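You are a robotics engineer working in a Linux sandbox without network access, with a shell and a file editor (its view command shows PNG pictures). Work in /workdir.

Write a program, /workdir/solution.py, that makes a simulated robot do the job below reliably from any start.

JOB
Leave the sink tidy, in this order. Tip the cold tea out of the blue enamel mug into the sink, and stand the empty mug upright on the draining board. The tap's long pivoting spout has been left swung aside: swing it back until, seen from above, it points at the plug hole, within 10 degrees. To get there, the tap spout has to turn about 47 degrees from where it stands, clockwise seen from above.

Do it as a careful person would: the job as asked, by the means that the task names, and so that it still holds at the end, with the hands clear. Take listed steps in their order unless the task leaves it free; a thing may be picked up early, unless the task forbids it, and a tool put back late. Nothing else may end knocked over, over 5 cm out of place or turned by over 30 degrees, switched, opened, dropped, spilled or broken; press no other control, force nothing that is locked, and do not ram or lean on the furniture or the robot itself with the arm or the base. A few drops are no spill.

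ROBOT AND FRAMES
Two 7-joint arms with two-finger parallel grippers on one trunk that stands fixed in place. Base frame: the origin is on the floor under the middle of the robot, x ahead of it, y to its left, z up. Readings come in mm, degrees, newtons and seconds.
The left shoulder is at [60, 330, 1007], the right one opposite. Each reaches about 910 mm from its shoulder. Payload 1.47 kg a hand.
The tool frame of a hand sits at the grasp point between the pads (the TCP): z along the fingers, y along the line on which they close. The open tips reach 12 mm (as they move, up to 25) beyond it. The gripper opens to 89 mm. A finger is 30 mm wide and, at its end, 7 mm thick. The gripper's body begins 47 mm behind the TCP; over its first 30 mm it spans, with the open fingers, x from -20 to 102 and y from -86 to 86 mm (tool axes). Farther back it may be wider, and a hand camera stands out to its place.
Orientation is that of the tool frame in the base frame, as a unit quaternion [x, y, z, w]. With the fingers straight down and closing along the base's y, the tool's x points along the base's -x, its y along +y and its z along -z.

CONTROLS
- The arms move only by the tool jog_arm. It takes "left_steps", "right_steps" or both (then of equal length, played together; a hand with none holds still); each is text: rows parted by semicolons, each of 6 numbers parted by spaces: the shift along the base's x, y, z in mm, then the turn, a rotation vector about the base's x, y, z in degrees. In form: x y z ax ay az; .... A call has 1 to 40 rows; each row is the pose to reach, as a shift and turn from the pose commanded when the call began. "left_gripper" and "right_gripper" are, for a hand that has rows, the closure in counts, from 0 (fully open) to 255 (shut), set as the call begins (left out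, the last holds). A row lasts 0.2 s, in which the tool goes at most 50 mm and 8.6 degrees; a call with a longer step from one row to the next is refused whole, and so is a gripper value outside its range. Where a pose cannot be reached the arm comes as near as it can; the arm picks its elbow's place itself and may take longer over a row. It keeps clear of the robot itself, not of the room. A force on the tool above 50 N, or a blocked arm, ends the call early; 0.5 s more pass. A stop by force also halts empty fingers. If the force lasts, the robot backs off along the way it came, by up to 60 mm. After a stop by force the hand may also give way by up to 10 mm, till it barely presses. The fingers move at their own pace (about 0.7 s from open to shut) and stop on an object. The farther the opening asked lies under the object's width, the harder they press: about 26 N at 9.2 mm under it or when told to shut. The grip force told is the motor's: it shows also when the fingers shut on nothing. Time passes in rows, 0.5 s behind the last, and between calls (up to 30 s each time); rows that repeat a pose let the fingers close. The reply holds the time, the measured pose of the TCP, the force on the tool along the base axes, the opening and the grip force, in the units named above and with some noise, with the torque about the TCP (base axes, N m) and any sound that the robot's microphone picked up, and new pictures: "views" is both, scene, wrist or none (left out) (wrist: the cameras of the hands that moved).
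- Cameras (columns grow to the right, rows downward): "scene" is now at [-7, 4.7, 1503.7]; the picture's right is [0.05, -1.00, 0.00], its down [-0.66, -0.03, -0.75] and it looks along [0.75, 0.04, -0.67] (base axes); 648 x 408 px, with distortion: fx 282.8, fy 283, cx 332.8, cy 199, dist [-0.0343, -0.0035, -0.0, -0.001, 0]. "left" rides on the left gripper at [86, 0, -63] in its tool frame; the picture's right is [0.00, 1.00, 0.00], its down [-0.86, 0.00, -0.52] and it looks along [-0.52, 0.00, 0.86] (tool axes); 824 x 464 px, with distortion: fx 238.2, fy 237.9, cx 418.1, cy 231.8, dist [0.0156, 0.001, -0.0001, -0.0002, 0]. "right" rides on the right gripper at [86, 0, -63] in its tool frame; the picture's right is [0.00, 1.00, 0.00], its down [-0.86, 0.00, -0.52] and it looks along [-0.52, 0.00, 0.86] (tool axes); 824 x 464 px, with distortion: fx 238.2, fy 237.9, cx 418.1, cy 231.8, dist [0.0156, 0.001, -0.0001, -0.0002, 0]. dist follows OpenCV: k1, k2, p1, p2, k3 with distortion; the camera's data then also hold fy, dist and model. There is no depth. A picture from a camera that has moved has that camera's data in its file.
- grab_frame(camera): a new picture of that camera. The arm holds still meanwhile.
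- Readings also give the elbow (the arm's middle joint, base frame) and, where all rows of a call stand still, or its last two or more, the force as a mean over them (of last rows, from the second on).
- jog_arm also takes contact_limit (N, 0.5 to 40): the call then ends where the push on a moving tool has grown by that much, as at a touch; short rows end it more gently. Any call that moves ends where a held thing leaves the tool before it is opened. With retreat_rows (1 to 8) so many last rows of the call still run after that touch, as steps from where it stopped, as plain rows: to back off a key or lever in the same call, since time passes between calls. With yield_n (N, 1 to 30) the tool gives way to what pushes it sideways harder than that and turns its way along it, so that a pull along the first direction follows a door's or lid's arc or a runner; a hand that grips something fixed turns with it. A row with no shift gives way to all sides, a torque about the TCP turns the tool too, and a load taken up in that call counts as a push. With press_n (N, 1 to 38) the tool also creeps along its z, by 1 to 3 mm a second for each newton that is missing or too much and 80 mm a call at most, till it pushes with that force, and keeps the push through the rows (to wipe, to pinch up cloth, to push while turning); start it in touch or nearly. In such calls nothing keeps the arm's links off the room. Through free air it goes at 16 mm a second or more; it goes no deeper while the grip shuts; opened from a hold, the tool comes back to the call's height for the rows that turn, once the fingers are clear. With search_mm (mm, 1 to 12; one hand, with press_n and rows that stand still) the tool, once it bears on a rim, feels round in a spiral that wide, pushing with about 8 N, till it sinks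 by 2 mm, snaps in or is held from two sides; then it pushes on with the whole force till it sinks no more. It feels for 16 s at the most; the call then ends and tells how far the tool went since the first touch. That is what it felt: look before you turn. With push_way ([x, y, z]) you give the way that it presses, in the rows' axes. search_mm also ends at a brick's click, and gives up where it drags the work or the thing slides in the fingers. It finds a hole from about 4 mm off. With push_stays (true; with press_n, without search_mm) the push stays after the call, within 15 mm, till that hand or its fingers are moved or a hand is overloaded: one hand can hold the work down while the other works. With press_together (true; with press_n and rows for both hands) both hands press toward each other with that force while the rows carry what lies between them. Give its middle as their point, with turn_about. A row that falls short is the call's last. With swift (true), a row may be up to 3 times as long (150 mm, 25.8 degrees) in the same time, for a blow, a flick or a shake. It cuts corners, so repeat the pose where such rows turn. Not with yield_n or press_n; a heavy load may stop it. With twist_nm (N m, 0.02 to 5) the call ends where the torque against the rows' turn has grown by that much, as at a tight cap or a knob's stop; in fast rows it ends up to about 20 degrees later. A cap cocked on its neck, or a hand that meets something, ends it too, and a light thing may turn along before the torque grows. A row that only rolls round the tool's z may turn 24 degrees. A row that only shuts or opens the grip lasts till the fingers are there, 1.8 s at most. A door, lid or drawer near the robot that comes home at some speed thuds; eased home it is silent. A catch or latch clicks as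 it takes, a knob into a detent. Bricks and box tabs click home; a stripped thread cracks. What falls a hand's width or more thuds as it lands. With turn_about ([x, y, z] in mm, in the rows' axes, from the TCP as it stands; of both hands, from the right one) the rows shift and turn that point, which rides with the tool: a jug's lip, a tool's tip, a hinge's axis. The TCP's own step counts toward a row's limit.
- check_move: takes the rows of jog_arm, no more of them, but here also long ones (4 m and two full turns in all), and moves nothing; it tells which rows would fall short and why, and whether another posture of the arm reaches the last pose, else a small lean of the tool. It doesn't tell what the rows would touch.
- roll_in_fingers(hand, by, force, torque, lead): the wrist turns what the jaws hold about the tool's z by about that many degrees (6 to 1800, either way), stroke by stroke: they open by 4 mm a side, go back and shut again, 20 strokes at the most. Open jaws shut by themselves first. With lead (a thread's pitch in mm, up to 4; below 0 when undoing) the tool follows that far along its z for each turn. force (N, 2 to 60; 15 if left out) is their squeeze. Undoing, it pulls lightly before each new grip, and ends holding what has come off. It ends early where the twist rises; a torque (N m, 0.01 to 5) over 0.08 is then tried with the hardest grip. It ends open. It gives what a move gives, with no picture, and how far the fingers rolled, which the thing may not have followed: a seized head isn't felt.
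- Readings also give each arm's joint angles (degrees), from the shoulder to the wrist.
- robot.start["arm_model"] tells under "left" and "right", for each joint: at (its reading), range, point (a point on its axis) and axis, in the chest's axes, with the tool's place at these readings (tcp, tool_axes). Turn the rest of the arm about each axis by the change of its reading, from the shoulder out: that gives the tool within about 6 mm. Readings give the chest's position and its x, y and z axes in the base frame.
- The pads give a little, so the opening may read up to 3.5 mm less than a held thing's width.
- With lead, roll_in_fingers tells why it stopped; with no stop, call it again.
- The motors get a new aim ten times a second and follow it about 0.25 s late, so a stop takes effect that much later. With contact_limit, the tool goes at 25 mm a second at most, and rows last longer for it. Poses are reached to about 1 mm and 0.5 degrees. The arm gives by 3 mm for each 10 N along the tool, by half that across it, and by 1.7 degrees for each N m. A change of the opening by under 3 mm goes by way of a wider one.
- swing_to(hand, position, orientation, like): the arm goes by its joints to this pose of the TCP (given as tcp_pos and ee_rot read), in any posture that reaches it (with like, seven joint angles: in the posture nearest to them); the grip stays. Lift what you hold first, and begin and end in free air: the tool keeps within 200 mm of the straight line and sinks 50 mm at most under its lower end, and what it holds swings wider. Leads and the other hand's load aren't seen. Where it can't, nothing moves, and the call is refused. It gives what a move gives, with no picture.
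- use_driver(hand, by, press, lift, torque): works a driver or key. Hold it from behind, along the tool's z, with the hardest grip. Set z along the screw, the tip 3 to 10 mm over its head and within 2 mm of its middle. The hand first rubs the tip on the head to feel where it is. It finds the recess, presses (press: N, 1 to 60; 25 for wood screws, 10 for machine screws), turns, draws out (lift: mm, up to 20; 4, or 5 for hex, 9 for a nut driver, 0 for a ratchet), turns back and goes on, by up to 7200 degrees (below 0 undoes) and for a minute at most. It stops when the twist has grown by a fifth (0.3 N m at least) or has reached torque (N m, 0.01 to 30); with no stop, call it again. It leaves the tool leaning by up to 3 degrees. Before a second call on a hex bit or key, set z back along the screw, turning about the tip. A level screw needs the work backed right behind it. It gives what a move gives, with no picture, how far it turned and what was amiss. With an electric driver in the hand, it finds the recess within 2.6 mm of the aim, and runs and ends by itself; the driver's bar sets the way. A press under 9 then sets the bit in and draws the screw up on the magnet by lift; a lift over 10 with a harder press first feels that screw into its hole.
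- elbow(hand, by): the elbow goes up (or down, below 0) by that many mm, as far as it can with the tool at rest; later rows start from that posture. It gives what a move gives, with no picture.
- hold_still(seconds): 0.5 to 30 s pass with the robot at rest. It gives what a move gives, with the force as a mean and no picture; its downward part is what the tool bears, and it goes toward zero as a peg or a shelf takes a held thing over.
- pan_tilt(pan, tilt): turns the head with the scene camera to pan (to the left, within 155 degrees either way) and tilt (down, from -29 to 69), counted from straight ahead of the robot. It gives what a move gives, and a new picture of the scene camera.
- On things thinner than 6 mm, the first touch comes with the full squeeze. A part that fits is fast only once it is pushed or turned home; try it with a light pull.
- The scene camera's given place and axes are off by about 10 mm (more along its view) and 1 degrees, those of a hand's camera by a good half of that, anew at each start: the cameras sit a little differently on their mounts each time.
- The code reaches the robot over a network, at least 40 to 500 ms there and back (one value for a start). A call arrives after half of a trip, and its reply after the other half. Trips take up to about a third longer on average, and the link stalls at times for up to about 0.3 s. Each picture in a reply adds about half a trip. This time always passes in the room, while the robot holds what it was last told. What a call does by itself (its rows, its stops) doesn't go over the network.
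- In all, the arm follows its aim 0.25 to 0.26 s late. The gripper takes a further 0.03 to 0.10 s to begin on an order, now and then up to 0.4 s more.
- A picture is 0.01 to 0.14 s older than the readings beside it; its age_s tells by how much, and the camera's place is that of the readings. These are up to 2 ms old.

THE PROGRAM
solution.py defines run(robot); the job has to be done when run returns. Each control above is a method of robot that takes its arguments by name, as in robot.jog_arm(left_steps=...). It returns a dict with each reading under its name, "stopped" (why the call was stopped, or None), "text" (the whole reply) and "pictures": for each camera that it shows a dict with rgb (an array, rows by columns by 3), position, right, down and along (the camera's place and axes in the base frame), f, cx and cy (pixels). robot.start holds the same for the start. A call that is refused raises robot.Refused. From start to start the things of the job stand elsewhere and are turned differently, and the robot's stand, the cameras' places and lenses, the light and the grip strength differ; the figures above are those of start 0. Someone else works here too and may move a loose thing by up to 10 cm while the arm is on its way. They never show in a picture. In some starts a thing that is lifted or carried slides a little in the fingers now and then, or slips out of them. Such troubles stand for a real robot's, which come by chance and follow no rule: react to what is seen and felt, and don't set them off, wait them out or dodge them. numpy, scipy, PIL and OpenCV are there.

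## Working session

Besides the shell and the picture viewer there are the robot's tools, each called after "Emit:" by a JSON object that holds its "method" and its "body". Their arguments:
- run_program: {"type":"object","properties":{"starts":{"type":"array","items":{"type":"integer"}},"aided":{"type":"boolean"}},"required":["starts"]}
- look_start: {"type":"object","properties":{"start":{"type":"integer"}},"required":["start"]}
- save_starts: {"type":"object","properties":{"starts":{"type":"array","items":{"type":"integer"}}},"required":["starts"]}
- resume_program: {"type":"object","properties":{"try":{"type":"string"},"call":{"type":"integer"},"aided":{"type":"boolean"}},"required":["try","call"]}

Start 0 reads:
t: 0.0
left_tcp_pos: [367.0, 136.8, 1182.5]
left_ee_rot: [0.0, 1.0, 0.0, 0.0]
left_contact_force: [0.1, 0.7, 0.5]
left_ft_torque: [0.0, 0.02, 0.0]
left_gripper_width: 88.8
left_gripper_force: 0.1
left_joint angles: [64.5, -20.3, -23.9, 99.3, -8.2, 99.3, -139.4]
left_elbow: [54.6, 388.3, 1299.1]
right_tcp_pos: [375.6, -110.9, 1241.2]
right_ee_rot: [0.0, 1.0, 0.0, 0.0]
right_contact_force: [0.4, -0.7, 0.3]
right_ft_torque: [-0.01, 0.0, 0.0]
right_gripper_width: 88.6
right_gripper_force: 0.0
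right_joint angles: [42.7, -8.5, -6.7, 79.7, -1.0, 108.8, -144.3]
right_elbow: [69.0, -329.1, 1304.1]
chest position: [0.1, -0.1, 1007.0]
chest axes: [[1.0, 0.0, 0.0], [0.0, 1.0, 0.0], [0.0, 0.0, 1.0]]
head pan, tilt: [2.9, 41.7]
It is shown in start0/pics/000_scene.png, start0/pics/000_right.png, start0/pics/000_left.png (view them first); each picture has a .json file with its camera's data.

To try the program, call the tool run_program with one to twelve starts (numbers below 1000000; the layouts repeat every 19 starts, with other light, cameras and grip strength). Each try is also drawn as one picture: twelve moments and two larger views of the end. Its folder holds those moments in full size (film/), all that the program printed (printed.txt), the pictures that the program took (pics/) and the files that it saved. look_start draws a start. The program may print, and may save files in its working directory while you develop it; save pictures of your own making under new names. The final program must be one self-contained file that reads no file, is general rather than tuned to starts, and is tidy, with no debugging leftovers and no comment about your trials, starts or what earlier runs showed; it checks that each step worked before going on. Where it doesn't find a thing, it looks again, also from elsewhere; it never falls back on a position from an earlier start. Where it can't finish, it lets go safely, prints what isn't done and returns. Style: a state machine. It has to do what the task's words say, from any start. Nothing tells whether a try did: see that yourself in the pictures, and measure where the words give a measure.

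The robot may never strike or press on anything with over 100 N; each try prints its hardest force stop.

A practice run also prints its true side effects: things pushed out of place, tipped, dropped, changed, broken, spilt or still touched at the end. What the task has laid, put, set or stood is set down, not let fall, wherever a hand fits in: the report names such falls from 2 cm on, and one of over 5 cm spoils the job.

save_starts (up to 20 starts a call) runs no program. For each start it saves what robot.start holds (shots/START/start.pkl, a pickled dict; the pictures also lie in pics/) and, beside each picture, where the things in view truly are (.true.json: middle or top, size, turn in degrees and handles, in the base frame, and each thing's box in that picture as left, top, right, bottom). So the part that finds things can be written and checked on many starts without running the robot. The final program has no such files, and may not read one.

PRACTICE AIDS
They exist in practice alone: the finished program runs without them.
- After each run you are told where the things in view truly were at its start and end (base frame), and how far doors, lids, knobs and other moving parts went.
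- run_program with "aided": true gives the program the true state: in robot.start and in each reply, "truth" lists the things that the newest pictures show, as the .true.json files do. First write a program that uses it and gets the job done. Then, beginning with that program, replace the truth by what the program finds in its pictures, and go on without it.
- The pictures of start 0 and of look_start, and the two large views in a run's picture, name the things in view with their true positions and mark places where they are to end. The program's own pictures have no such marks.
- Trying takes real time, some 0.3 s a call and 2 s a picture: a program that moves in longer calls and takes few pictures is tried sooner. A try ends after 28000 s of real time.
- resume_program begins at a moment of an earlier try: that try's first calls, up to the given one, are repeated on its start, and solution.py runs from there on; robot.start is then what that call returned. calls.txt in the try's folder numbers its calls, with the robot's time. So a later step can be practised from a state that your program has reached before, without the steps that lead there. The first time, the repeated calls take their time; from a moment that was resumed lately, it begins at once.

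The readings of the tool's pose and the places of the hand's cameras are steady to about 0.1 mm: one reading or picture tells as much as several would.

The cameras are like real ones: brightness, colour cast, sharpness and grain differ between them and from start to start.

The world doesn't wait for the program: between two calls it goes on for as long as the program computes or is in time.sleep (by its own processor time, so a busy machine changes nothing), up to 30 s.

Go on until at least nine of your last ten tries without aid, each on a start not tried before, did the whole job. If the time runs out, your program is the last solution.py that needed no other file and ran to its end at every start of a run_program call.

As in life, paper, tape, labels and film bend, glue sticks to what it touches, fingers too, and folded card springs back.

```bash
cd /workdir; ls -laR . | head -50; cat start0/pics/*.json; nproc; python3 --version
```

```text
.:
total 16
drwxr-xr-x  4 agent agent 4096 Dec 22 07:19 .
drwxr-xr-x 22 root  root  4096 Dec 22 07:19 ..
drwxr-xr-x  2 agent agent 4096 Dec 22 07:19 pics
drwxr-xr-x  3 agent agent 4096 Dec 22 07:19 start0

./pics:
total 8
drwxr-xr-x 2 agent agent 4096 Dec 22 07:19 .
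drwxr-xr-x 4 agent agent 4096 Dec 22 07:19 ..

./start0:
total 12
drwxr-xr-x 3 agent agent 4096 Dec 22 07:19 .
drwxr-xr-x 4 agent agent 4096 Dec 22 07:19 ..
drwxr-xr-x 2 agent agent 4096 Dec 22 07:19 pics

./start0/pics:
total 1336
drwxr-xr-x 2 agent agent   4096 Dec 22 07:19 .
drwxr-xr-x 3 agent agent   4096 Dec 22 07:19 ..
-rw-r--r-- 1 agent agent    272 Jan  1  1970 000_left.json
-rw-r--r-- 1 agent agent 482545 Jan  1  1970 000_left.png
-rw-r--r-- 1 agent agent    272 Jan  1  1970 000_right.json
-rw-r--r-- 1 agent agent 506641 Jan  1  1970 000_right.png
-rw-r--r-- 1 agent agent    269 Jan  1  1970 000_scene.json
-rw-r--r-- 1 agent agent 356269 Jan  1  1970 000_scene.png
{"position": [280.7, 136.8, 1244.7], "right": [0.0011, 1.0, 0.0005], "down": [0.8563, -0.0012, 0.5166], "along": [0.5166, -0.0001, -0.8563], "f": 238.2, "cx": 418.1, "cy": 231.8, "fy": 237.9, "dist": [0.0156, 0.001, -0.0001, -0.0002, 0], "model": "radial", "age_s": 0.037}{"position": [289.6, -110.6, 1304.1], "right": [0.0008, 1.0, 0.0011], "down": [0.8561, -0.0012, 0.5168], "along": [0.5168, 0.0005, -0.8561], "f": 238.2, "cx": 418.1, "cy": 231.8, "fy": 237.9, "dist": [0.0156, 0.001, -0.0001, -0.0002, 0], "model": "radial", "age_s": 0.026}{"position": [-7.0, 4.7, 1503.7], "right": [0.0502, -0.9987, 0.0], "down": [-0.6641, -0.0334, -0.7469], "along": [0.7459, 0.0375, -0.665], "f": 282.8, "cx": 332.8, "cy": 199.0, "fy": 283.0, "dist": [-0.0343, -0.0035, -0.0, -0.001, 0], "model": "radial", "age_s": 0.021}2
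Python 3.13.15
```

View /workdir/start0/pics/000_scene.png

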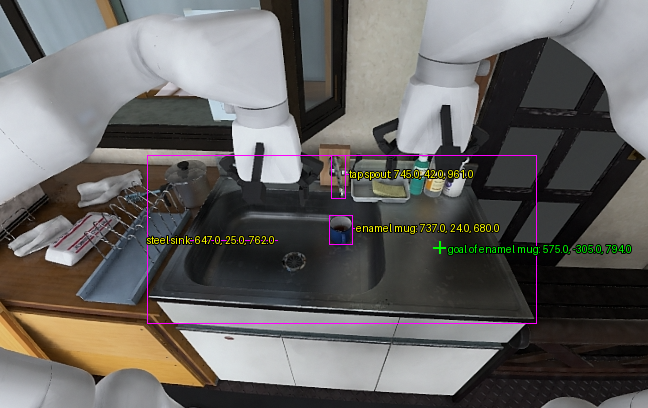

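View /workdir/start0/pics/000_right.png

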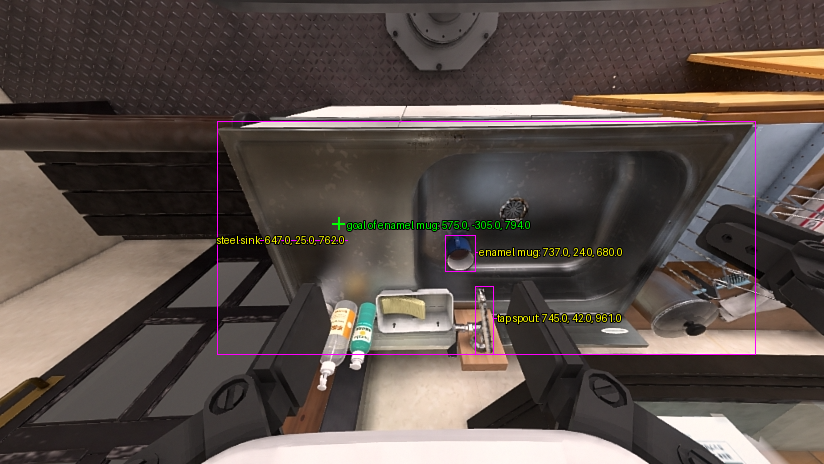

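View /workdir/start0/pics/000_left.png

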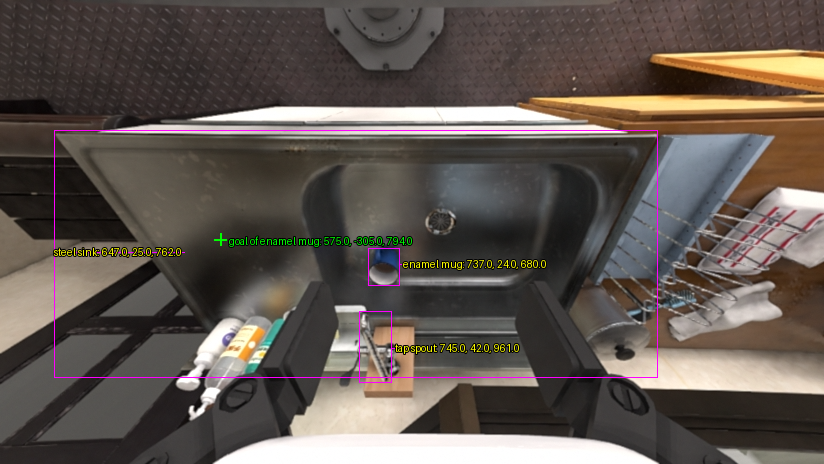

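Emit:
{"method": "save_starts", "body": {"starts": [0,1,2,3,4,5,6,7,8,9,10,11,12,13,14,15,16,17,18]}}

```text
shots/0: start.pkl, pics/000_scene.true.json, pics/000_right.true.json, pics/000_left.true.json
shots/1: start.pkl, pics/000_scene.true.json, pics/000_right.true.json, pics/000_left.true.json
shots/2: start.pkl, pics/000_scene.true.json, pics/000_right.true.json, pics/000_left.true.json
shots/3: start.pkl, pics/000_scene.true.json, pics/000_right.true.json, pics/000_left.true.json
shots/4: start.pkl, pics/000_scene.true.json, pics/000_right.true.json, pics/000_left.true.json
shots/5: start.pkl, pics/000_scene.true.json, pics/000_right.true.json, pics/000_left.true.json
shots/6: start.pkl, pics/000_scene.true.json, pics/000_right.true.json, pics/000_left.true.json
shots/7: start.pkl, pics/000_scene.true.json, pics/000_right.true.json, pics/000_left.true.json
shots/8: start.pkl, pics/000_scene.true.json, pics/000_right.true.json, pics/000_left.true.json
shots/9: start.pkl, pics/000_scene.true.json, pics/000_right.true.json, pics/000_left.true.json
shots/10: start.pkl, pics/000_scene.true.json, pics/000_right.true.json, pics/000_left.true.json
shots/11: start.pkl, pics/000_scene.true.json, pics/000_right.true.json, pics/000_left.true.json
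shots/12: start.pkl, pics/000_scene.true.json, pics/000_right.true.json, pics/000_left.true.json
shots/13: start.pkl, pics/000_scene.true.json, pics/000_right.true.json, pics/000_left.true.json
shots/14: start.pkl, pics/000_scene.true.json, pics/000_right.true.json, pics/000_left.true.json
shots/15: start.pkl, pics/000_scene.true.json, pics/000_right.true.json, pics/000_left.true.json
shots/16: start.pkl, pics/000_scene.true.json, pics/000_right.true.json, pics/000_left.true.json
shots/17: start.pkl, pics/000_scene.true.json, pics/000_right.true.json, pics/000_left.true.json
shots/18: start.pkl, pics/000_scene.true.json, pics/000_right.true.json, pics/000_left.true.json
```

```bash
cd /workdir; ls shots/0 shots/0/pics; cat shots/0/pics/000_scene.true.json; echo; python3 -c "
import pickle
d=pickle.load(open('shots/0/start.pkl','rb'))
for k,v in d.items():
    if k=='pictures':
        for c,p in v.items():
            print(c,{a:(b if a!='rgb' else b.shape) for a,b in p.items()})
    else: print(k,repr(v))
"
```

```text
shots/0:
pics
start.pkl

shots/0/pics:
000_left.json
000_left.png
000_left.true.json
000_right.json
000_right.png
000_right.true.json
000_scene.json
000_scene.png
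000_scene.true.json
{"time_s": 0.0, "things": [{"name": "enamel mug", "centre": [737.0, 24.0, 680.0], "size": [118.0, 86.0, 80.0], "yaw": -168.0, "tilt": 0, "foot_top_z": [640.0, 720.0], "handles": [[682.0, 12.0, 691.0]], "box": [329, 215, 352, 244]}, {"name": "steel sink", "centre": [647.0, 25.0, 762.0], "size": [1050.0, 582.0, 270.0], "yaw": -90.0, "tilt": 0, "foot_top_z": [627.0, 897.0], "box": [147, 155, 536, 323]}, {"name": "draining board", "top": [575.0, -305.0, 794.0], "size": [310.0, 350.0], "yaw": -90.0}, {"name": "tap spout", "centre": [745.0, 42.0, 961.0], "handles": [[721.0, 37.0, 966.0]], "moves": "turns", "axis": [0.0, 0.0, 1.0], "pivot": [828.0, 61.0, 908.0], "now": 40.0, "shut_open": [0.0, 40.0], "box": [331, 155, 345, 198]}]}
stopped None
text 't: 0.0\nleft_tcp_pos: [367.0, 136.8, 1182.5]\nleft_ee_rot: [0.0, 1.0, 0.0, 0.0]\nleft_contact_force: [0.1, 0.7, 0.5]\nleft_ft_torque: [0.0, 0.02, 0.0]\nleft_gripper_width: 88.8\nleft_gripper_force: 0.1\nleft_joint angles: [64.5, -20.3, -23.9, 99.3, -8.2, 99.3, -139.4]\nleft_elbow: [54.6, 388.3, 1299.1]\nright_tcp_pos: [375.6, -110.9, 1241.2]\nright_ee_rot: [0.0, 1.0, 0.0, 0.0]\nright_contact_force: [0.4, -0.7, 0.3]\nright_ft_torque: [-0.01, 0.0, 0.0]\nright_gripper_width: 88.6\nright_gripper_force: 0.0\nright_joint angles: [42.7, -8.5, -6.7, 79.7, -1.0, 108.8, -144.3]\nright_elbow: [69.0, -329.1, 1304.1]\nchest position: [0.1, -0.1, 1007.0]\nchest axes: [[1.0, 0.0, 0.0], [0.0, 1.0, 0.0], [0.0, 0.0, 1.0]]\nhead pan, tilt: [2.9, 41.7]'
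t 0.0
left_tcp_pos [367.0, 136.8, 1182.5]
left_ee_rot [0.0, 1.0, 0.0, 0.0]
left_contact_force [0.1, 0.7, 0.5]
left_ft_torque [0.0, 0.02, 0.0]
left_gripper_width 88.8
left_gripper_force 0.1
left_joint angles [64.5, -20.3, -23.9, 99.3, -8.2, 99.3, -139.4]
left_elbow [54.6, 388.3, 1299.1]
right_tcp_pos [375.6, -110.9, 1241.2]
right_ee_rot [0.0, 1.0, 0.0, 0.0]
right_contact_force [0.4, -0.7, 0.3]
right_ft_torque [-0.01, 0.0, 0.0]
right_gripper_width 88.6
right_gripper_force 0.0
right_joint angles [42.7, -8.5, -6.7, 79.7, -1.0, 108.8, -144.3]
right_elbow [69.0, -329.1, 1304.1]
chest position [0.1, -0.1, 1007.0]
chest axes [[1.0, 0.0, 0.0], [0.0, 1.0, 0.0], [0.0, 0.0, 1.0]]
head pan, tilt [2.9, 41.7]
scene {'position': array([  -7. ,    4.7, 1503.7]), 'right': array([ 0.0502, -0.9987,  0.    ]), 'down': array([-0.6641, -0.0334, -0.7469]), 'along': array([ 0.7459,  0.0375, -0.665 ]), 'f': 282.8, 'cx': 332.8, 'cy': 199.0, 'fy': 283.0, 'dist': array([-0.0343, -0.0035, -0.    , -0.001 ,  0.    ]), 'model': 'radial', 'age_s': 0.021, 'rgb': (408, 648, 3)}
right {'position': array([ 289.6, -110.6, 1304.1]), 'right': array([8.0e-04, 1.0e+00, 1.1e-03]), 'down': array([ 0.8561, -0.0012,  0.5168]), 'along': array([ 5.168e-01,  5.000e-04, -8.561e-01]), 'f': 238.2, 'cx': 418.1, 'cy': 231.8, 'fy': 237.9, 'dist': array([ 0.0156,  0.001 , -0.0001, -0.0002,  0.    ]), 'model': 'radial', 'age_s': 0.026, 'rgb': (464, 824, 3)}
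left {'position': array([ 280.7,  136.8, 1244.7]), 'right': array([1.1e-03, 1.0e+00, 5.0e-04]), 'down': array([ 0.8563, -0.0012,  0.5166]), 'along': array([ 5.166e-01, -1.000e-04, -8.563e-01]), 'f': 238.2, 'cx': 418.1, 'cy': 231.8, 'fy': 237.9, 'dist': array([ 0.0156,  0.001 , -0.0001, -0.0002,  0.    ]), 'model': 'radial', 'age_s': 0.037, 'rgb': (464, 824, 3)}
arm_model {'left': {'at': [64.54, -20.26, -23.91, 99.3, -8.16, 99.25, -139.36], 'range': [[-175.0, 175.0], [-116.0, 118.0], [-175.0, 175.0], [-3.0, 181.0], [-175.0, 175.0], [-95.0, 178.0], [-175.0, 175.0]], 'point': [[60.0, 330.0, 0.0], [60.0, 330.0, 0.0], [16.4, 421.6, 274.9], [55.0, 390.1, 291.5], [309.3, 186.3, 422.3], [309.3, 186.3, 422.3], [367.0, 136.8, 325.2]], 'axis': [[0.0, 0.0, -1.0], [0.9029, 0.4298, 0.0], [0.1488, -0.3126, -0.9382], [0.662, 0.7363, -0.1403], [-0.749, 0.6428, -0.1607], [0.6513, 0.7589, -0.0002], [0.0001, 0.0001, 1.0]], 'slides': [False, False, False, False, False, False, False], 'tcp': [367.0, 136.8, 175.4], 'tool_axes': [[-1.0, 0.0, 0.0001], [0.0, 1.0, -0.0001], [-0.0001, -0.0001, -1.0]]}, 'right': {'at': [42.69, -8.52, -6.7, 79.67, -1.03, 108.79, -144.27], 'range': [[-175.0, 175.0], [-116.0, 118.0], [-175.0, 175.0], [-3.0, 181.0], [-175.0, 175.0], [-95.0, 178.0], [-175.0, 175.0]], 'point': [[60.0, -330.0, 0.0], [60.0, -330.0, 0.0], [28.1, -359.4, 289.8], [70.1, -329.0, 297.5], [313.9, -155.3, 481.2], [313.9, -155.3, 481.2], [375.6, -110.9, 384.2]], 'axis': [[0.0, 0.0, 1.0], [-0.6781, 0.735, 0.0], [-0.1089, -0.1005, 0.989], [-0.5887, 0.8082, 0.0173], [0.7685, 0.5529, 0.3221], [-0.5841, 0.8117, 0.0002], [-0.0001, 0.0002, -1.0]], 'slides': [False, False, False, False, False, False, False], 'tcp': [375.6, -110.9, 234.4], 'tool_axes': [[-1.0, -0.0002, 0.0001], [-0.0002, 1.0, 0.0002], [-0.0001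, 0.0002, -1.0]]}}
```

```bash
cd /workdir; python3 -c "
import pickle,json
for s in range(19):
    d=pickle.load(open(f'shots/{s}/start.pkl','rb'))
    print('---',s,d['left_tcp_pos'],d['right_tcp_pos'],d['left_ee_rot'],d['right_ee_rot'],d['head pan, tilt'],d['chest position'])
    th={}
    for c in ['scene','left','right']:
        for t in json.load(open(f'shots/{s}/pics/000_{c}.true.json'))['things']:
            th.setdefault(t['name'],t)
    for n,t in th.items():
        t=dict(t); t.pop('box',None); t.pop('name')
        print('  ',n,t)
"
python3 -c "
from PIL import Image
ims=[Image.open(f'/workdir/shots/{s}/pics/000_scene.png') for s in range(19)]
for k in range(0,19,9):
    W=Image.new('RGB',(648*3,408*3))
    for i,im in enumerate(ims[k:k+9]): W.paste(im,((i%3)*648,(i//3)*408))
    W.save(f'/tmp/sc{k}.png')
"
```

```text
--- 0 [367.0, 136.8, 1182.5] [375.6, -110.9, 1241.2] [0.0, 1.0, 0.0, 0.0] [0.0, 1.0, 0.0, 0.0] [2.9, 41.7] [0.1, -0.1, 1007.0]
   enamel mug {'centre': [737.0, 24.0, 680.0], 'size': [118.0, 86.0, 80.0], 'yaw': -168.0, 'tilt': 0, 'foot_top_z': [640.0, 720.0], 'handles': [[682.0, 12.0, 691.0]]}
   steel sink {'centre': [647.0, 25.0, 762.0], 'size': [1050.0, 582.0, 270.0], 'yaw': -90.0, 'tilt': 0, 'foot_top_z': [627.0, 897.0]}
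   draining board {'top': [575.0, -305.0, 794.0], 'size': [310.0, 350.0], 'yaw': -90.0}
   tap spout {'centre': [745.0, 42.0, 961.0], 'handles': [[721.0, 37.0, 966.0]], 'moves': 'turns', 'axis': [0.0, 0.0, 1.0], 'pivot': [828.0, 61.0, 908.0], 'now': 40.0, 'shut_open': [0.0, 40.0]}
--- 1 [381.8, 261.8, 1206.4] [378.7, -98.2, 1236.7] [0.0, 1.0, 0.0, 0.0] [0.0, 1.0, -0.001, 0.0] [6.4, 46.7] [-0.0, 0.0, 1007.1]
   enamel mug {'centre': [678.0, 94.0, 680.0], 'size': [118.0, 86.0, 80.0], 'yaw': -14.0, 'tilt': 0, 'foot_top_z': [640.0, 720.0], 'handles': [[733.0, 80.0, 691.0]]}
   steel sink {'centre': [647.0, 75.0, 762.0], 'size': [1050.0, 582.0, 270.0], 'yaw': -90.0, 'tilt': 0, 'foot_top_z': [627.0, 897.0]}
   draining board {'top': [575.0, -255.0, 794.0], 'size': [310.0, 350.0], 'yaw': -90.0}
   tap spout {'centre': [745.0, 92.0, 961.0], 'handles': [[721.0, 87.0, 966.0]], 'moves': 'turns', 'axis': [0.0, 0.0, 1.0], 'pivot': [828.0, 111.0, 908.0], 'now': 40.0, 'shut_open': [0.0, 40.0]}
--- 2 [324.8, 218.6, 1162.9] [383.3, -79.6, 1166.6] [0.0, 1.0, 0.0, 0.0] [0.0, 1.0, 0.0, 0.0] [2.6, 46.9] [-0.1, -0.1, 1007.1]
   enamel mug {'centre': [483.0, 250.0, 680.0], 'size': [118.0, 86.0, 80.0], 'yaw': 3.0, 'tilt': 0, 'foot_top_z': [640.0, 720.0], 'handles': [[540.0, 253.0, 691.0]]}
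   steel sink {'centre': [647.0, 25.0, 762.0], 'size': [1050.0, 582.0, 270.0], 'yaw': -90.0, 'tilt': 0, 'foot_top_z': [627.0, 897.0]}
   draining board {'top': [575.0, -305.0, 794.0], 'size': [310.0, 350.0], 'yaw': -90.0}
   tap spout {'centre': [745.0, 42.0, 961.0], 'handles': [[721.0, 37.0, 966.0]], 'moves': 'turns', 'axis': [0.0, 0.0, 1.0], 'pivot': [828.0, 61.0, 908.0], 'now': 40.0, 'shut_open': [0.0, 40.0]}
--- 3 [339.2, 195.8, 1156.2] [307.3, -91.2, 1247.5] [0.0, 1.0, 0.0, 0.0] [0.0, 1.0, 0.0, 0.0] [1.6, 44.7] [-0.1, 0.1, 1006.9]
   enamel mug {'centre': [553.0, 11.0, 680.0], 'size': [118.0, 86.0, 80.0], 'yaw': 69.0, 'tilt': 0, 'foot_top_z': [640.0, 720.0], 'handles': [[573.0, 64.0, 691.0]]}
   steel sink {'centre': [597.0, 25.0, 762.0], 'size': [1050.0, 582.0, 270.0], 'yaw': -90.0, 'tilt': 0, 'foot_top_z': [627.0, 897.0]}
   draining board {'top': [525.0, -305.0, 794.0], 'size': [310.0, 350.0], 'yaw': -90.0}
   tap spout {'centre': [695.0, 42.0, 961.0], 'handles': [[671.0, 37.0, 966.0]], 'moves': 'turns', 'axis': [0.0, 0.0, 1.0], 'pivot': [778.0, 61.0, 908.0], 'now': 40.0, 'shut_open': [0.0, 40.0]}
--- 4 [341.0, 192.4, 1181.5] [352.6, -170.1, 1159.4] [0.0, 1.0, 0.0, 0.0] [0.0, 1.0, 0.0, 0.0] [-4.5, 54.5] [0.2, -0.1, 1006.9]
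   enamel mug {'centre': [480.0, 143.0, 680.0], 'size': [118.0, 86.0, 80.0], 'yaw': 175.0, 'tilt': 0, 'foot_top_z': [640.0, 720.0], 'handles': [[424.0, 149.0, 691.0]]}
   steel sink {'centre': [597.0, -25.0, 762.0], 'size': [1050.0, 582.0, 270.0], 'yaw': -90.0, 'tilt': 0, 'foot_top_z': [627.0, 897.0]}
   draining board {'top': [525.0, -355.0, 794.0], 'size': [310.0, 350.0], 'yaw': -90.0}
   tap spout {'centre': [695.0, -8.0, 961.0], 'handles': [[671.0, -13.0, 966.0]], 'moves': 'turns', 'axis': [0.0, 0.0, 1.0], 'pivot': [778.0, 11.0, 908.0], 'now': 40.0, 'shut_open': [0.0, 40.0]}
--- 5 [360.6, 152.9, 1197.3] [351.5, -172.7, 1253.0] [0.0, 1.0, 0.0, 0.0] [0.0, 1.0, 0.0, 0.0] [2.4, 49.2] [-0.0, 0.1, 1007.1]
   enamel mug {'centre': [597.0, -73.0, 680.0], 'size': [118.0, 86.0, 80.0], 'yaw': -59.0, 'tilt': 0, 'foot_top_z': [640.0, 720.0], 'handles': [[626.0, -121.0, 691.0]]}
   steel sink {'centre': [647.0, -25.0, 762.0], 'size': [1050.0, 582.0, 270.0], 'yaw': -90.0, 'tilt': 0, 'foot_top_z': [627.0, 897.0]}
   draining board {'top': [575.0, -355.0, 794.0], 'size': [310.0, 350.0], 'yaw': -90.0}
   tap spout {'centre': [745.0, -8.0, 961.0], 'handles': [[721.0, -13.0, 966.0]], 'moves': 'turns', 'axis': [0.0, 0.0, 1.0], 'pivot': [828.0, 11.0, 908.0], 'now': 40.0, 'shut_open': [0.0, 40.0]}
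--- 6 [376.1, 109.0, 1238.3] [360.8, -152.1, 1211.3] [0.0, 1.0, 0.0, 0.0] [0.0, 1.0, 0.0, 0.0] [-1.3, 56.0] [-0.1, -0.1, 1007.0]
   enamel mug {'centre': [657.0, -30.0, 680.0], 'size': [118.0, 86.0, 80.0], 'yaw': -32.0, 'tilt': 0, 'foot_top_z': [640.0, 720.0], 'handles': [[705.0, -61.0, 691.0]]}
   steel sink {'centre': [647.0, -25.0, 762.0], 'size': [1050.0, 582.0, 270.0], 'yaw': -90.0, 'tilt': 0, 'foot_top_z': [627.0, 897.0]}
   draining board {'top': [575.0, -355.0, 794.0], 'size': [310.0, 350.0], 'yaw': -90.0}
   tap spout {'centre': [745.0, -8.0, 961.0], 'handles': [[721.0, -13.0, 966.0]], 'moves': 'turns', 'axis': [0.0, 0.0, 1.0], 'pivot': [828.0, 11.0, 908.0], 'now': 40.0, 'shut_open': [0.0, 40.0]}
--- 7 [336.5, 200.7, 1156.6] [369.0, -131.4, 1202.0] [0.0, 1.0, 0.0, 0.0] [0.0, 1.0, 0.0, 0.0] [-2.1, 39.7] [0.0, -0.0, 1007.0]
   enamel mug {'centre': [760.0, 299.0, 680.0], 'size': [118.0, 86.0, 80.0], 'yaw': 69.0, 'tilt': 0, 'foot_top_z': [640.0, 720.0], 'handles': [[780.0, 352.0, 691.0]]}
   steel sink {'centre': [697.0, 25.0, 762.0], 'size': [1050.0, 582.0, 270.0], 'yaw': -90.0, 'tilt': 0, 'foot_top_z': [627.0, 897.0]}
   draining board {'top': [625.0, -305.0, 794.0], 'size': [310.0, 350.0], 'yaw': -90.0}
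   tap spout {'centre': [795.0, 42.0, 961.0], 'handles': [[771.0, 37.0, 966.0]], 'moves': 'turns', 'axis': [0.0, 0.0, 1.0], 'pivot': [878.0, 61.0, 908.0], 'now': 40.0, 'shut_open': [0.0, 40.0]}
--- 8 [350.6, 174.0, 1162.1] [361.2, -151.9, 1244.8] [0.0, 1.0, 0.0, 0.0] [0.0, 1.0, 0.0, 0.0] [-0.2, 39.2] [0.1, -0.0, 1007.1]
   enamel mug {'centre': [717.0, 37.0, 680.0], 'size': [118.0, 86.0, 80.0], 'yaw': -85.0, 'tilt': 0, 'foot_top_z': [640.0, 720.0], 'handles': [[722.0, -20.0, 691.0]]}
   steel sink {'centre': [697.0, -25.0, 762.0], 'size': [1050.0, 582.0, 270.0], 'yaw': -90.0, 'tilt': 0, 'foot_top_z': [627.0, 897.0]}
   draining board {'top': [625.0, -355.0, 794.0], 'size': [310.0, 350.0], 'yaw': -90.0}
   tap spout {'centre': [795.0, -8.0, 961.0], 'handles': [[771.0, -13.0, 966.0]], 'moves': 'turns', 'axis': [0.0, 0.0, 1.0], 'pivot': [878.0, 11.0, 908.0], 'now': 40.0, 'shut_open': [0.0, 40.0]}
--- 9 [341.1, 192.4, 1150.8] [372.7, -120.2, 1203.0] [0.0, 1.0, 0.001, -0.001] [0.0, 1.0, 0.0, 0.0] [1.9, 49.9] [0.0, -0.0, 1007.1]
   enamel mug {'centre': [629.0, 50.0, 680.0], 'size': [118.0, 86.0, 80.0], 'yaw': 14.0, 'tilt': 0, 'foot_top_z': [640.0, 720.0], 'handles': [[684.0, 64.0, 691.0]]}
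   steel sink {'centre': [647.0, 25.0, 762.0], 'size': [1050.0, 582.0, 270.0], 'yaw': -90.0, 'tilt': 0, 'foot_top_z': [627.0, 897.0]}
   draining board {'top': [575.0, -305.0, 794.0], 'size': [310.0, 350.0], 'yaw': -90.0}
   tap spout {'centre': [745.0, 42.0, 961.0], 'handles': [[721.0, 37.0, 966.0]], 'moves': 'turns', 'axis': [0.0, 0.0, 1.0], 'pivot': [828.0, 61.0, 908.0], 'now': 40.0, 'shut_open': [0.0, 40.0]}
--- 10 [360.1, 153.9, 1260.1] [307.1, -91.9, 1251.7] [0.0, 1.0, 0.0, 0.0] [0.0, 1.0, 0.0, 0.0] [-5.2, 48.2] [-0.1, 0.1, 1007.2]
   enamel mug {'centre': [539.0, 13.0, 680.0], 'size': [118.0, 86.0, 80.0], 'yaw': -165.0, 'tilt': 0, 'foot_top_z': [640.0, 720.0], 'handles': [[484.0, -2.0, 691.0]]}
   steel sink {'centre': [697.0, 25.0, 762.0], 'size': [1050.0, 582.0, 270.0], 'yaw': -90.0, 'tilt': 0, 'foot_top_z': [627.0, 897.0]}
   draining board {'top': [625.0, -305.0, 794.0], 'size': [310.0, 350.0], 'yaw': -90.0}
   tap spout {'centre': [795.0, 42.0, 961.0], 'handles': [[771.0, 37.0, 966.0]], 'moves': 'turns', 'axis': [0.0, 0.0, 1.0], 'pivot': [878.0, 61.0, 908.0], 'now': 40.0, 'shut_open': [0.0, 40.0]}
--- 11 [352.4, 170.6, 1170.7] [367.8, -133.7, 1227.9] [0.0, 1.0, 0.0, 0.0] [0.0, 1.0, 0.0, 0.0] [6.9, 53.1] [-0.2, 0.0, 1006.9]
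   enamel mug {'centre': [763.0, 194.0, 680.0], 'size': [118.0, 86.0, 80.0], 'yaw': 72.0, 'tilt': 0, 'foot_top_z': [640.0, 720.0], 'handles': [[780.0, 248.0, 691.0]]}
   steel sink {'centre': [647.0, 75.0, 762.0], 'size': [1050.0, 582.0, 270.0], 'yaw': -90.0, 'tilt': 0, 'foot_top_z': [627.0, 897.0]}
   draining board {'top': [575.0, -255.0, 794.0], 'size': [310.0, 350.0], 'yaw': -90.0}
   tap spout {'centre': [745.0, 92.0, 961.0], 'handles': [[721.0, 87.0, 966.0]], 'moves': 'turns', 'axis': [0.0, 0.0, 1.0], 'pivot': [828.0, 111.0, 908.0], 'now': 40.0, 'shut_open': [0.0, 40.0]}
--- 12 [329.9, 211.3, 1187.7] [385.2, -70.8, 1199.4] [0.0, 1.0, 0.0, 0.0] [0.0, 1.0, 0.0, 0.0] [0.3, 48.1] [0.0, -0.1, 1007.0]
   enamel mug {'centre': [519.0, 118.0, 680.0], 'size': [118.0, 86.0, 80.0], 'yaw': 164.0, 'tilt': 0, 'foot_top_z': [640.0, 720.0], 'handles': [[464.0, 134.0, 691.0]]}
   steel sink {'centre': [647.0, 75.0, 762.0], 'size': [1050.0, 582.0, 270.0], 'yaw': -90.0, 'tilt': 0, 'foot_top_z': [627.0, 897.0]}
   draining board {'top': [575.0, -255.0, 794.0], 'size': [310.0, 350.0], 'yaw': -90.0}
   tap spout {'centre': [745.0, 92.0, 961.0], 'handles': [[721.0, 87.0, 966.0]], 'moves': 'turns', 'axis': [0.0, 0.0, 1.0], 'pivot': [828.0, 111.0, 908.0], 'now': 40.0, 'shut_open': [0.0, 40.0]}
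--- 13 [354.9, 165.8, 1230.9] [361.4, -150.3, 1160.6] [0.0, 1.0, 0.0, 0.0] [0.0, 1.0, 0.0, 0.0] [6.9, 49.5] [0.0, 0.2, 1006.9]
   enamel mug {'centre': [672.0, 5.0, 680.0], 'size': [118.0, 86.0, 80.0], 'yaw': -21.0, 'tilt': 0, 'foot_top_z': [640.0, 720.0], 'handles': [[725.0, -15.0, 691.0]]}
   steel sink {'centre': [697.0, 75.0, 762.0], 'size': [1050.0, 582.0, 270.0], 'yaw': -90.0, 'tilt': 0, 'foot_top_z': [627.0, 897.0]}
   draining board {'top': [625.0, -255.0, 794.0], 'size': [310.0, 350.0], 'yaw': -90.0}
   tap spout {'centre': [795.0, 92.0, 961.0], 'handles': [[771.0, 87.0, 966.0]], 'moves': 'turns', 'axis': [0.0, 0.0, 1.0], 'pivot': [878.0, 111.0, 908.0], 'now': 40.0, 'shut_open': [0.0, 40.0]}
--- 14 [330.4, 210.3, 1169.0] [375.2, -112.3, 1174.1] [0.0, 1.0, 0.0, 0.0] [0.0, 1.0, 0.0, 0.0] [2.5, 43.8] [0.1, -0.0, 1007.1]
   enamel mug {'centre': [781.0, 109.0, 680.0], 'size': [118.0, 86.0, 80.0], 'yaw': -169.0, 'tilt': 0, 'foot_top_z': [640.0, 720.0], 'handles': [[726.0, 98.0, 691.0]]}
   steel sink {'centre': [697.0, 25.0, 762.0], 'size': [1050.0, 582.0, 270.0], 'yaw': -90.0, 'tilt': 0, 'foot_top_z': [627.0, 897.0]}
   draining board {'top': [625.0, -305.0, 794.0], 'size': [310.0, 350.0], 'yaw': -90.0}
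   tap spout {'centre': [795.0, 42.0, 961.0], 'handles': [[771.0, 37.0, 966.0]], 'moves': 'turns', 'axis': [0.0, 0.0, 1.0], 'pivot': [878.0, 61.0, 908.0], 'now': 40.0, 'shut_open': [0.0, 40.0]}
--- 15 [357.9, 158.4, 1251.0] [311.3, -76.4, 1241.4] [0.0, 1.0, 0.001, 0.001] [0.0, 1.0, 0.0, 0.0] [2.2, 44.5] [-0.0, -0.0, 1006.8]
   enamel mug {'centre': [726.0, 160.0, 680.0], 'size': [118.0, 86.0, 80.0], 'yaw': -64.0, 'tilt': 0, 'foot_top_z': [640.0, 720.0], 'handles': [[750.0, 108.0, 691.0]]}
   steel sink {'centre': [597.0, 25.0, 762.0], 'size': [1050.0, 582.0, 270.0], 'yaw': -90.0, 'tilt': 0, 'foot_top_z': [627.0, 897.0]}
   draining board {'top': [525.0, -305.0, 794.0], 'size': [310.0, 350.0], 'yaw': -90.0}
   tap spout {'centre': [695.0, 42.0, 961.0], 'handles': [[671.0, 37.0, 966.0]], 'moves': 'turns', 'axis': [0.0, 0.0, 1.0], 'pivot': [778.0, 61.0, 908.0], 'now': 40.0, 'shut_open': [0.0, 40.0]}
--- 16 [368.7, 132.2, 1239.6] [353.5, -168.2, 1241.7] [0.0, 1.0, 0.0, 0.0] [0.0, 1.0, 0.0, 0.0] [-3.3, 49.0] [-0.0, -0.0, 1007.0]
   enamel mug {'centre': [627.0, 71.0, 680.0], 'size': [118.0, 86.0, 80.0], 'yaw': 127.0, 'tilt': 0, 'foot_top_z': [640.0, 720.0], 'handles': [[593.0, 116.0, 691.0]]}
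   steel sink {'centre': [647.0, -25.0, 762.0], 'size': [1050.0, 582.0, 270.0], 'yaw': -90.0, 'tilt': 0, 'foot_top_z': [627.0, 897.0]}
   draining board {'top': [575.0, -355.0, 794.0], 'size': [310.0, 350.0], 'yaw': -90.0}
   tap spout {'centre': [745.0, -8.0, 961.0], 'handles': [[721.0, -13.0, 966.0]], 'moves': 'turns', 'axis': [0.0, 0.0, 1.0], 'pivot': [828.0, 11.0, 908.0], 'now': 40.0, 'shut_open': [0.0, 40.0]}
--- 17 [344.2, 186.1, 1259.3] [298.3, -117.0, 1259.5] [0.0, 1.0, 0.0, 0.0] [0.0, 1.0, 0.0, 0.0] [3.3, 49.8] [0.1, -0.0, 1007.0]
   enamel mug {'centre': [651.0, 275.0, 680.0], 'size': [118.0, 86.0, 80.0], 'yaw': 100.0, 'tilt': 0, 'foot_top_z': [640.0, 720.0], 'handles': [[641.0, 331.0, 691.0]]}
   steel sink {'centre': [647.0, 25.0, 762.0], 'size': [1050.0, 582.0, 270.0], 'yaw': -90.0, 'tilt': 0, 'foot_top_z': [627.0, 897.0]}
   draining board {'top': [575.0, -305.0, 794.0], 'size': [310.0, 350.0], 'yaw': -90.0}
   tap spout {'centre': [745.0, 42.0, 961.0], 'handles': [[721.0, 37.0, 966.0]], 'moves': 'turns', 'axis': [0.0, 0.0, 1.0], 'pivot': [828.0, 61.0, 908.0], 'now': 40.0, 'shut_open': [0.0, 40.0]}
--- 18 [353.8, 167.9, 1202.0] [355.0, -165.1, 1159.5] [0.0, 1.0, 0.0, 0.0] [0.0, 1.0, 0.0, 0.0] [-2.0, 52.1] [0.0, 0.1, 1007.0]
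   enamel mug {'centre': [699.0, 184.0, 680.0], 'size': [118.0, 86.0, 80.0], 'yaw': -4.0, 'tilt': 0, 'foot_top_z': [640.0, 720.0], 'handles': [[756.0, 180.0, 691.0]]}
   steel sink {'centre': [647.0, -25.0, 762.0], 'size': [1050.0, 582.0, 270.0], 'yaw': -90.0, 'tilt': 0, 'foot_top_z': [627.0, 897.0]}
   draining board {'top': [575.0, -355.0, 794.0], 'size': [310.0, 350.0], 'yaw': -90.0}
   tap spout {'centre': [745.0, -8.0, 961.0], 'handles': [[721.0, -13.0, 966.0]], 'moves': 'turns', 'axis': [0.0, 0.0, 1.0], 'pivot': [828.0, 11.0, 908.0], 'now': 40.0, 'shut_open': [0.0, 40.0]}
```

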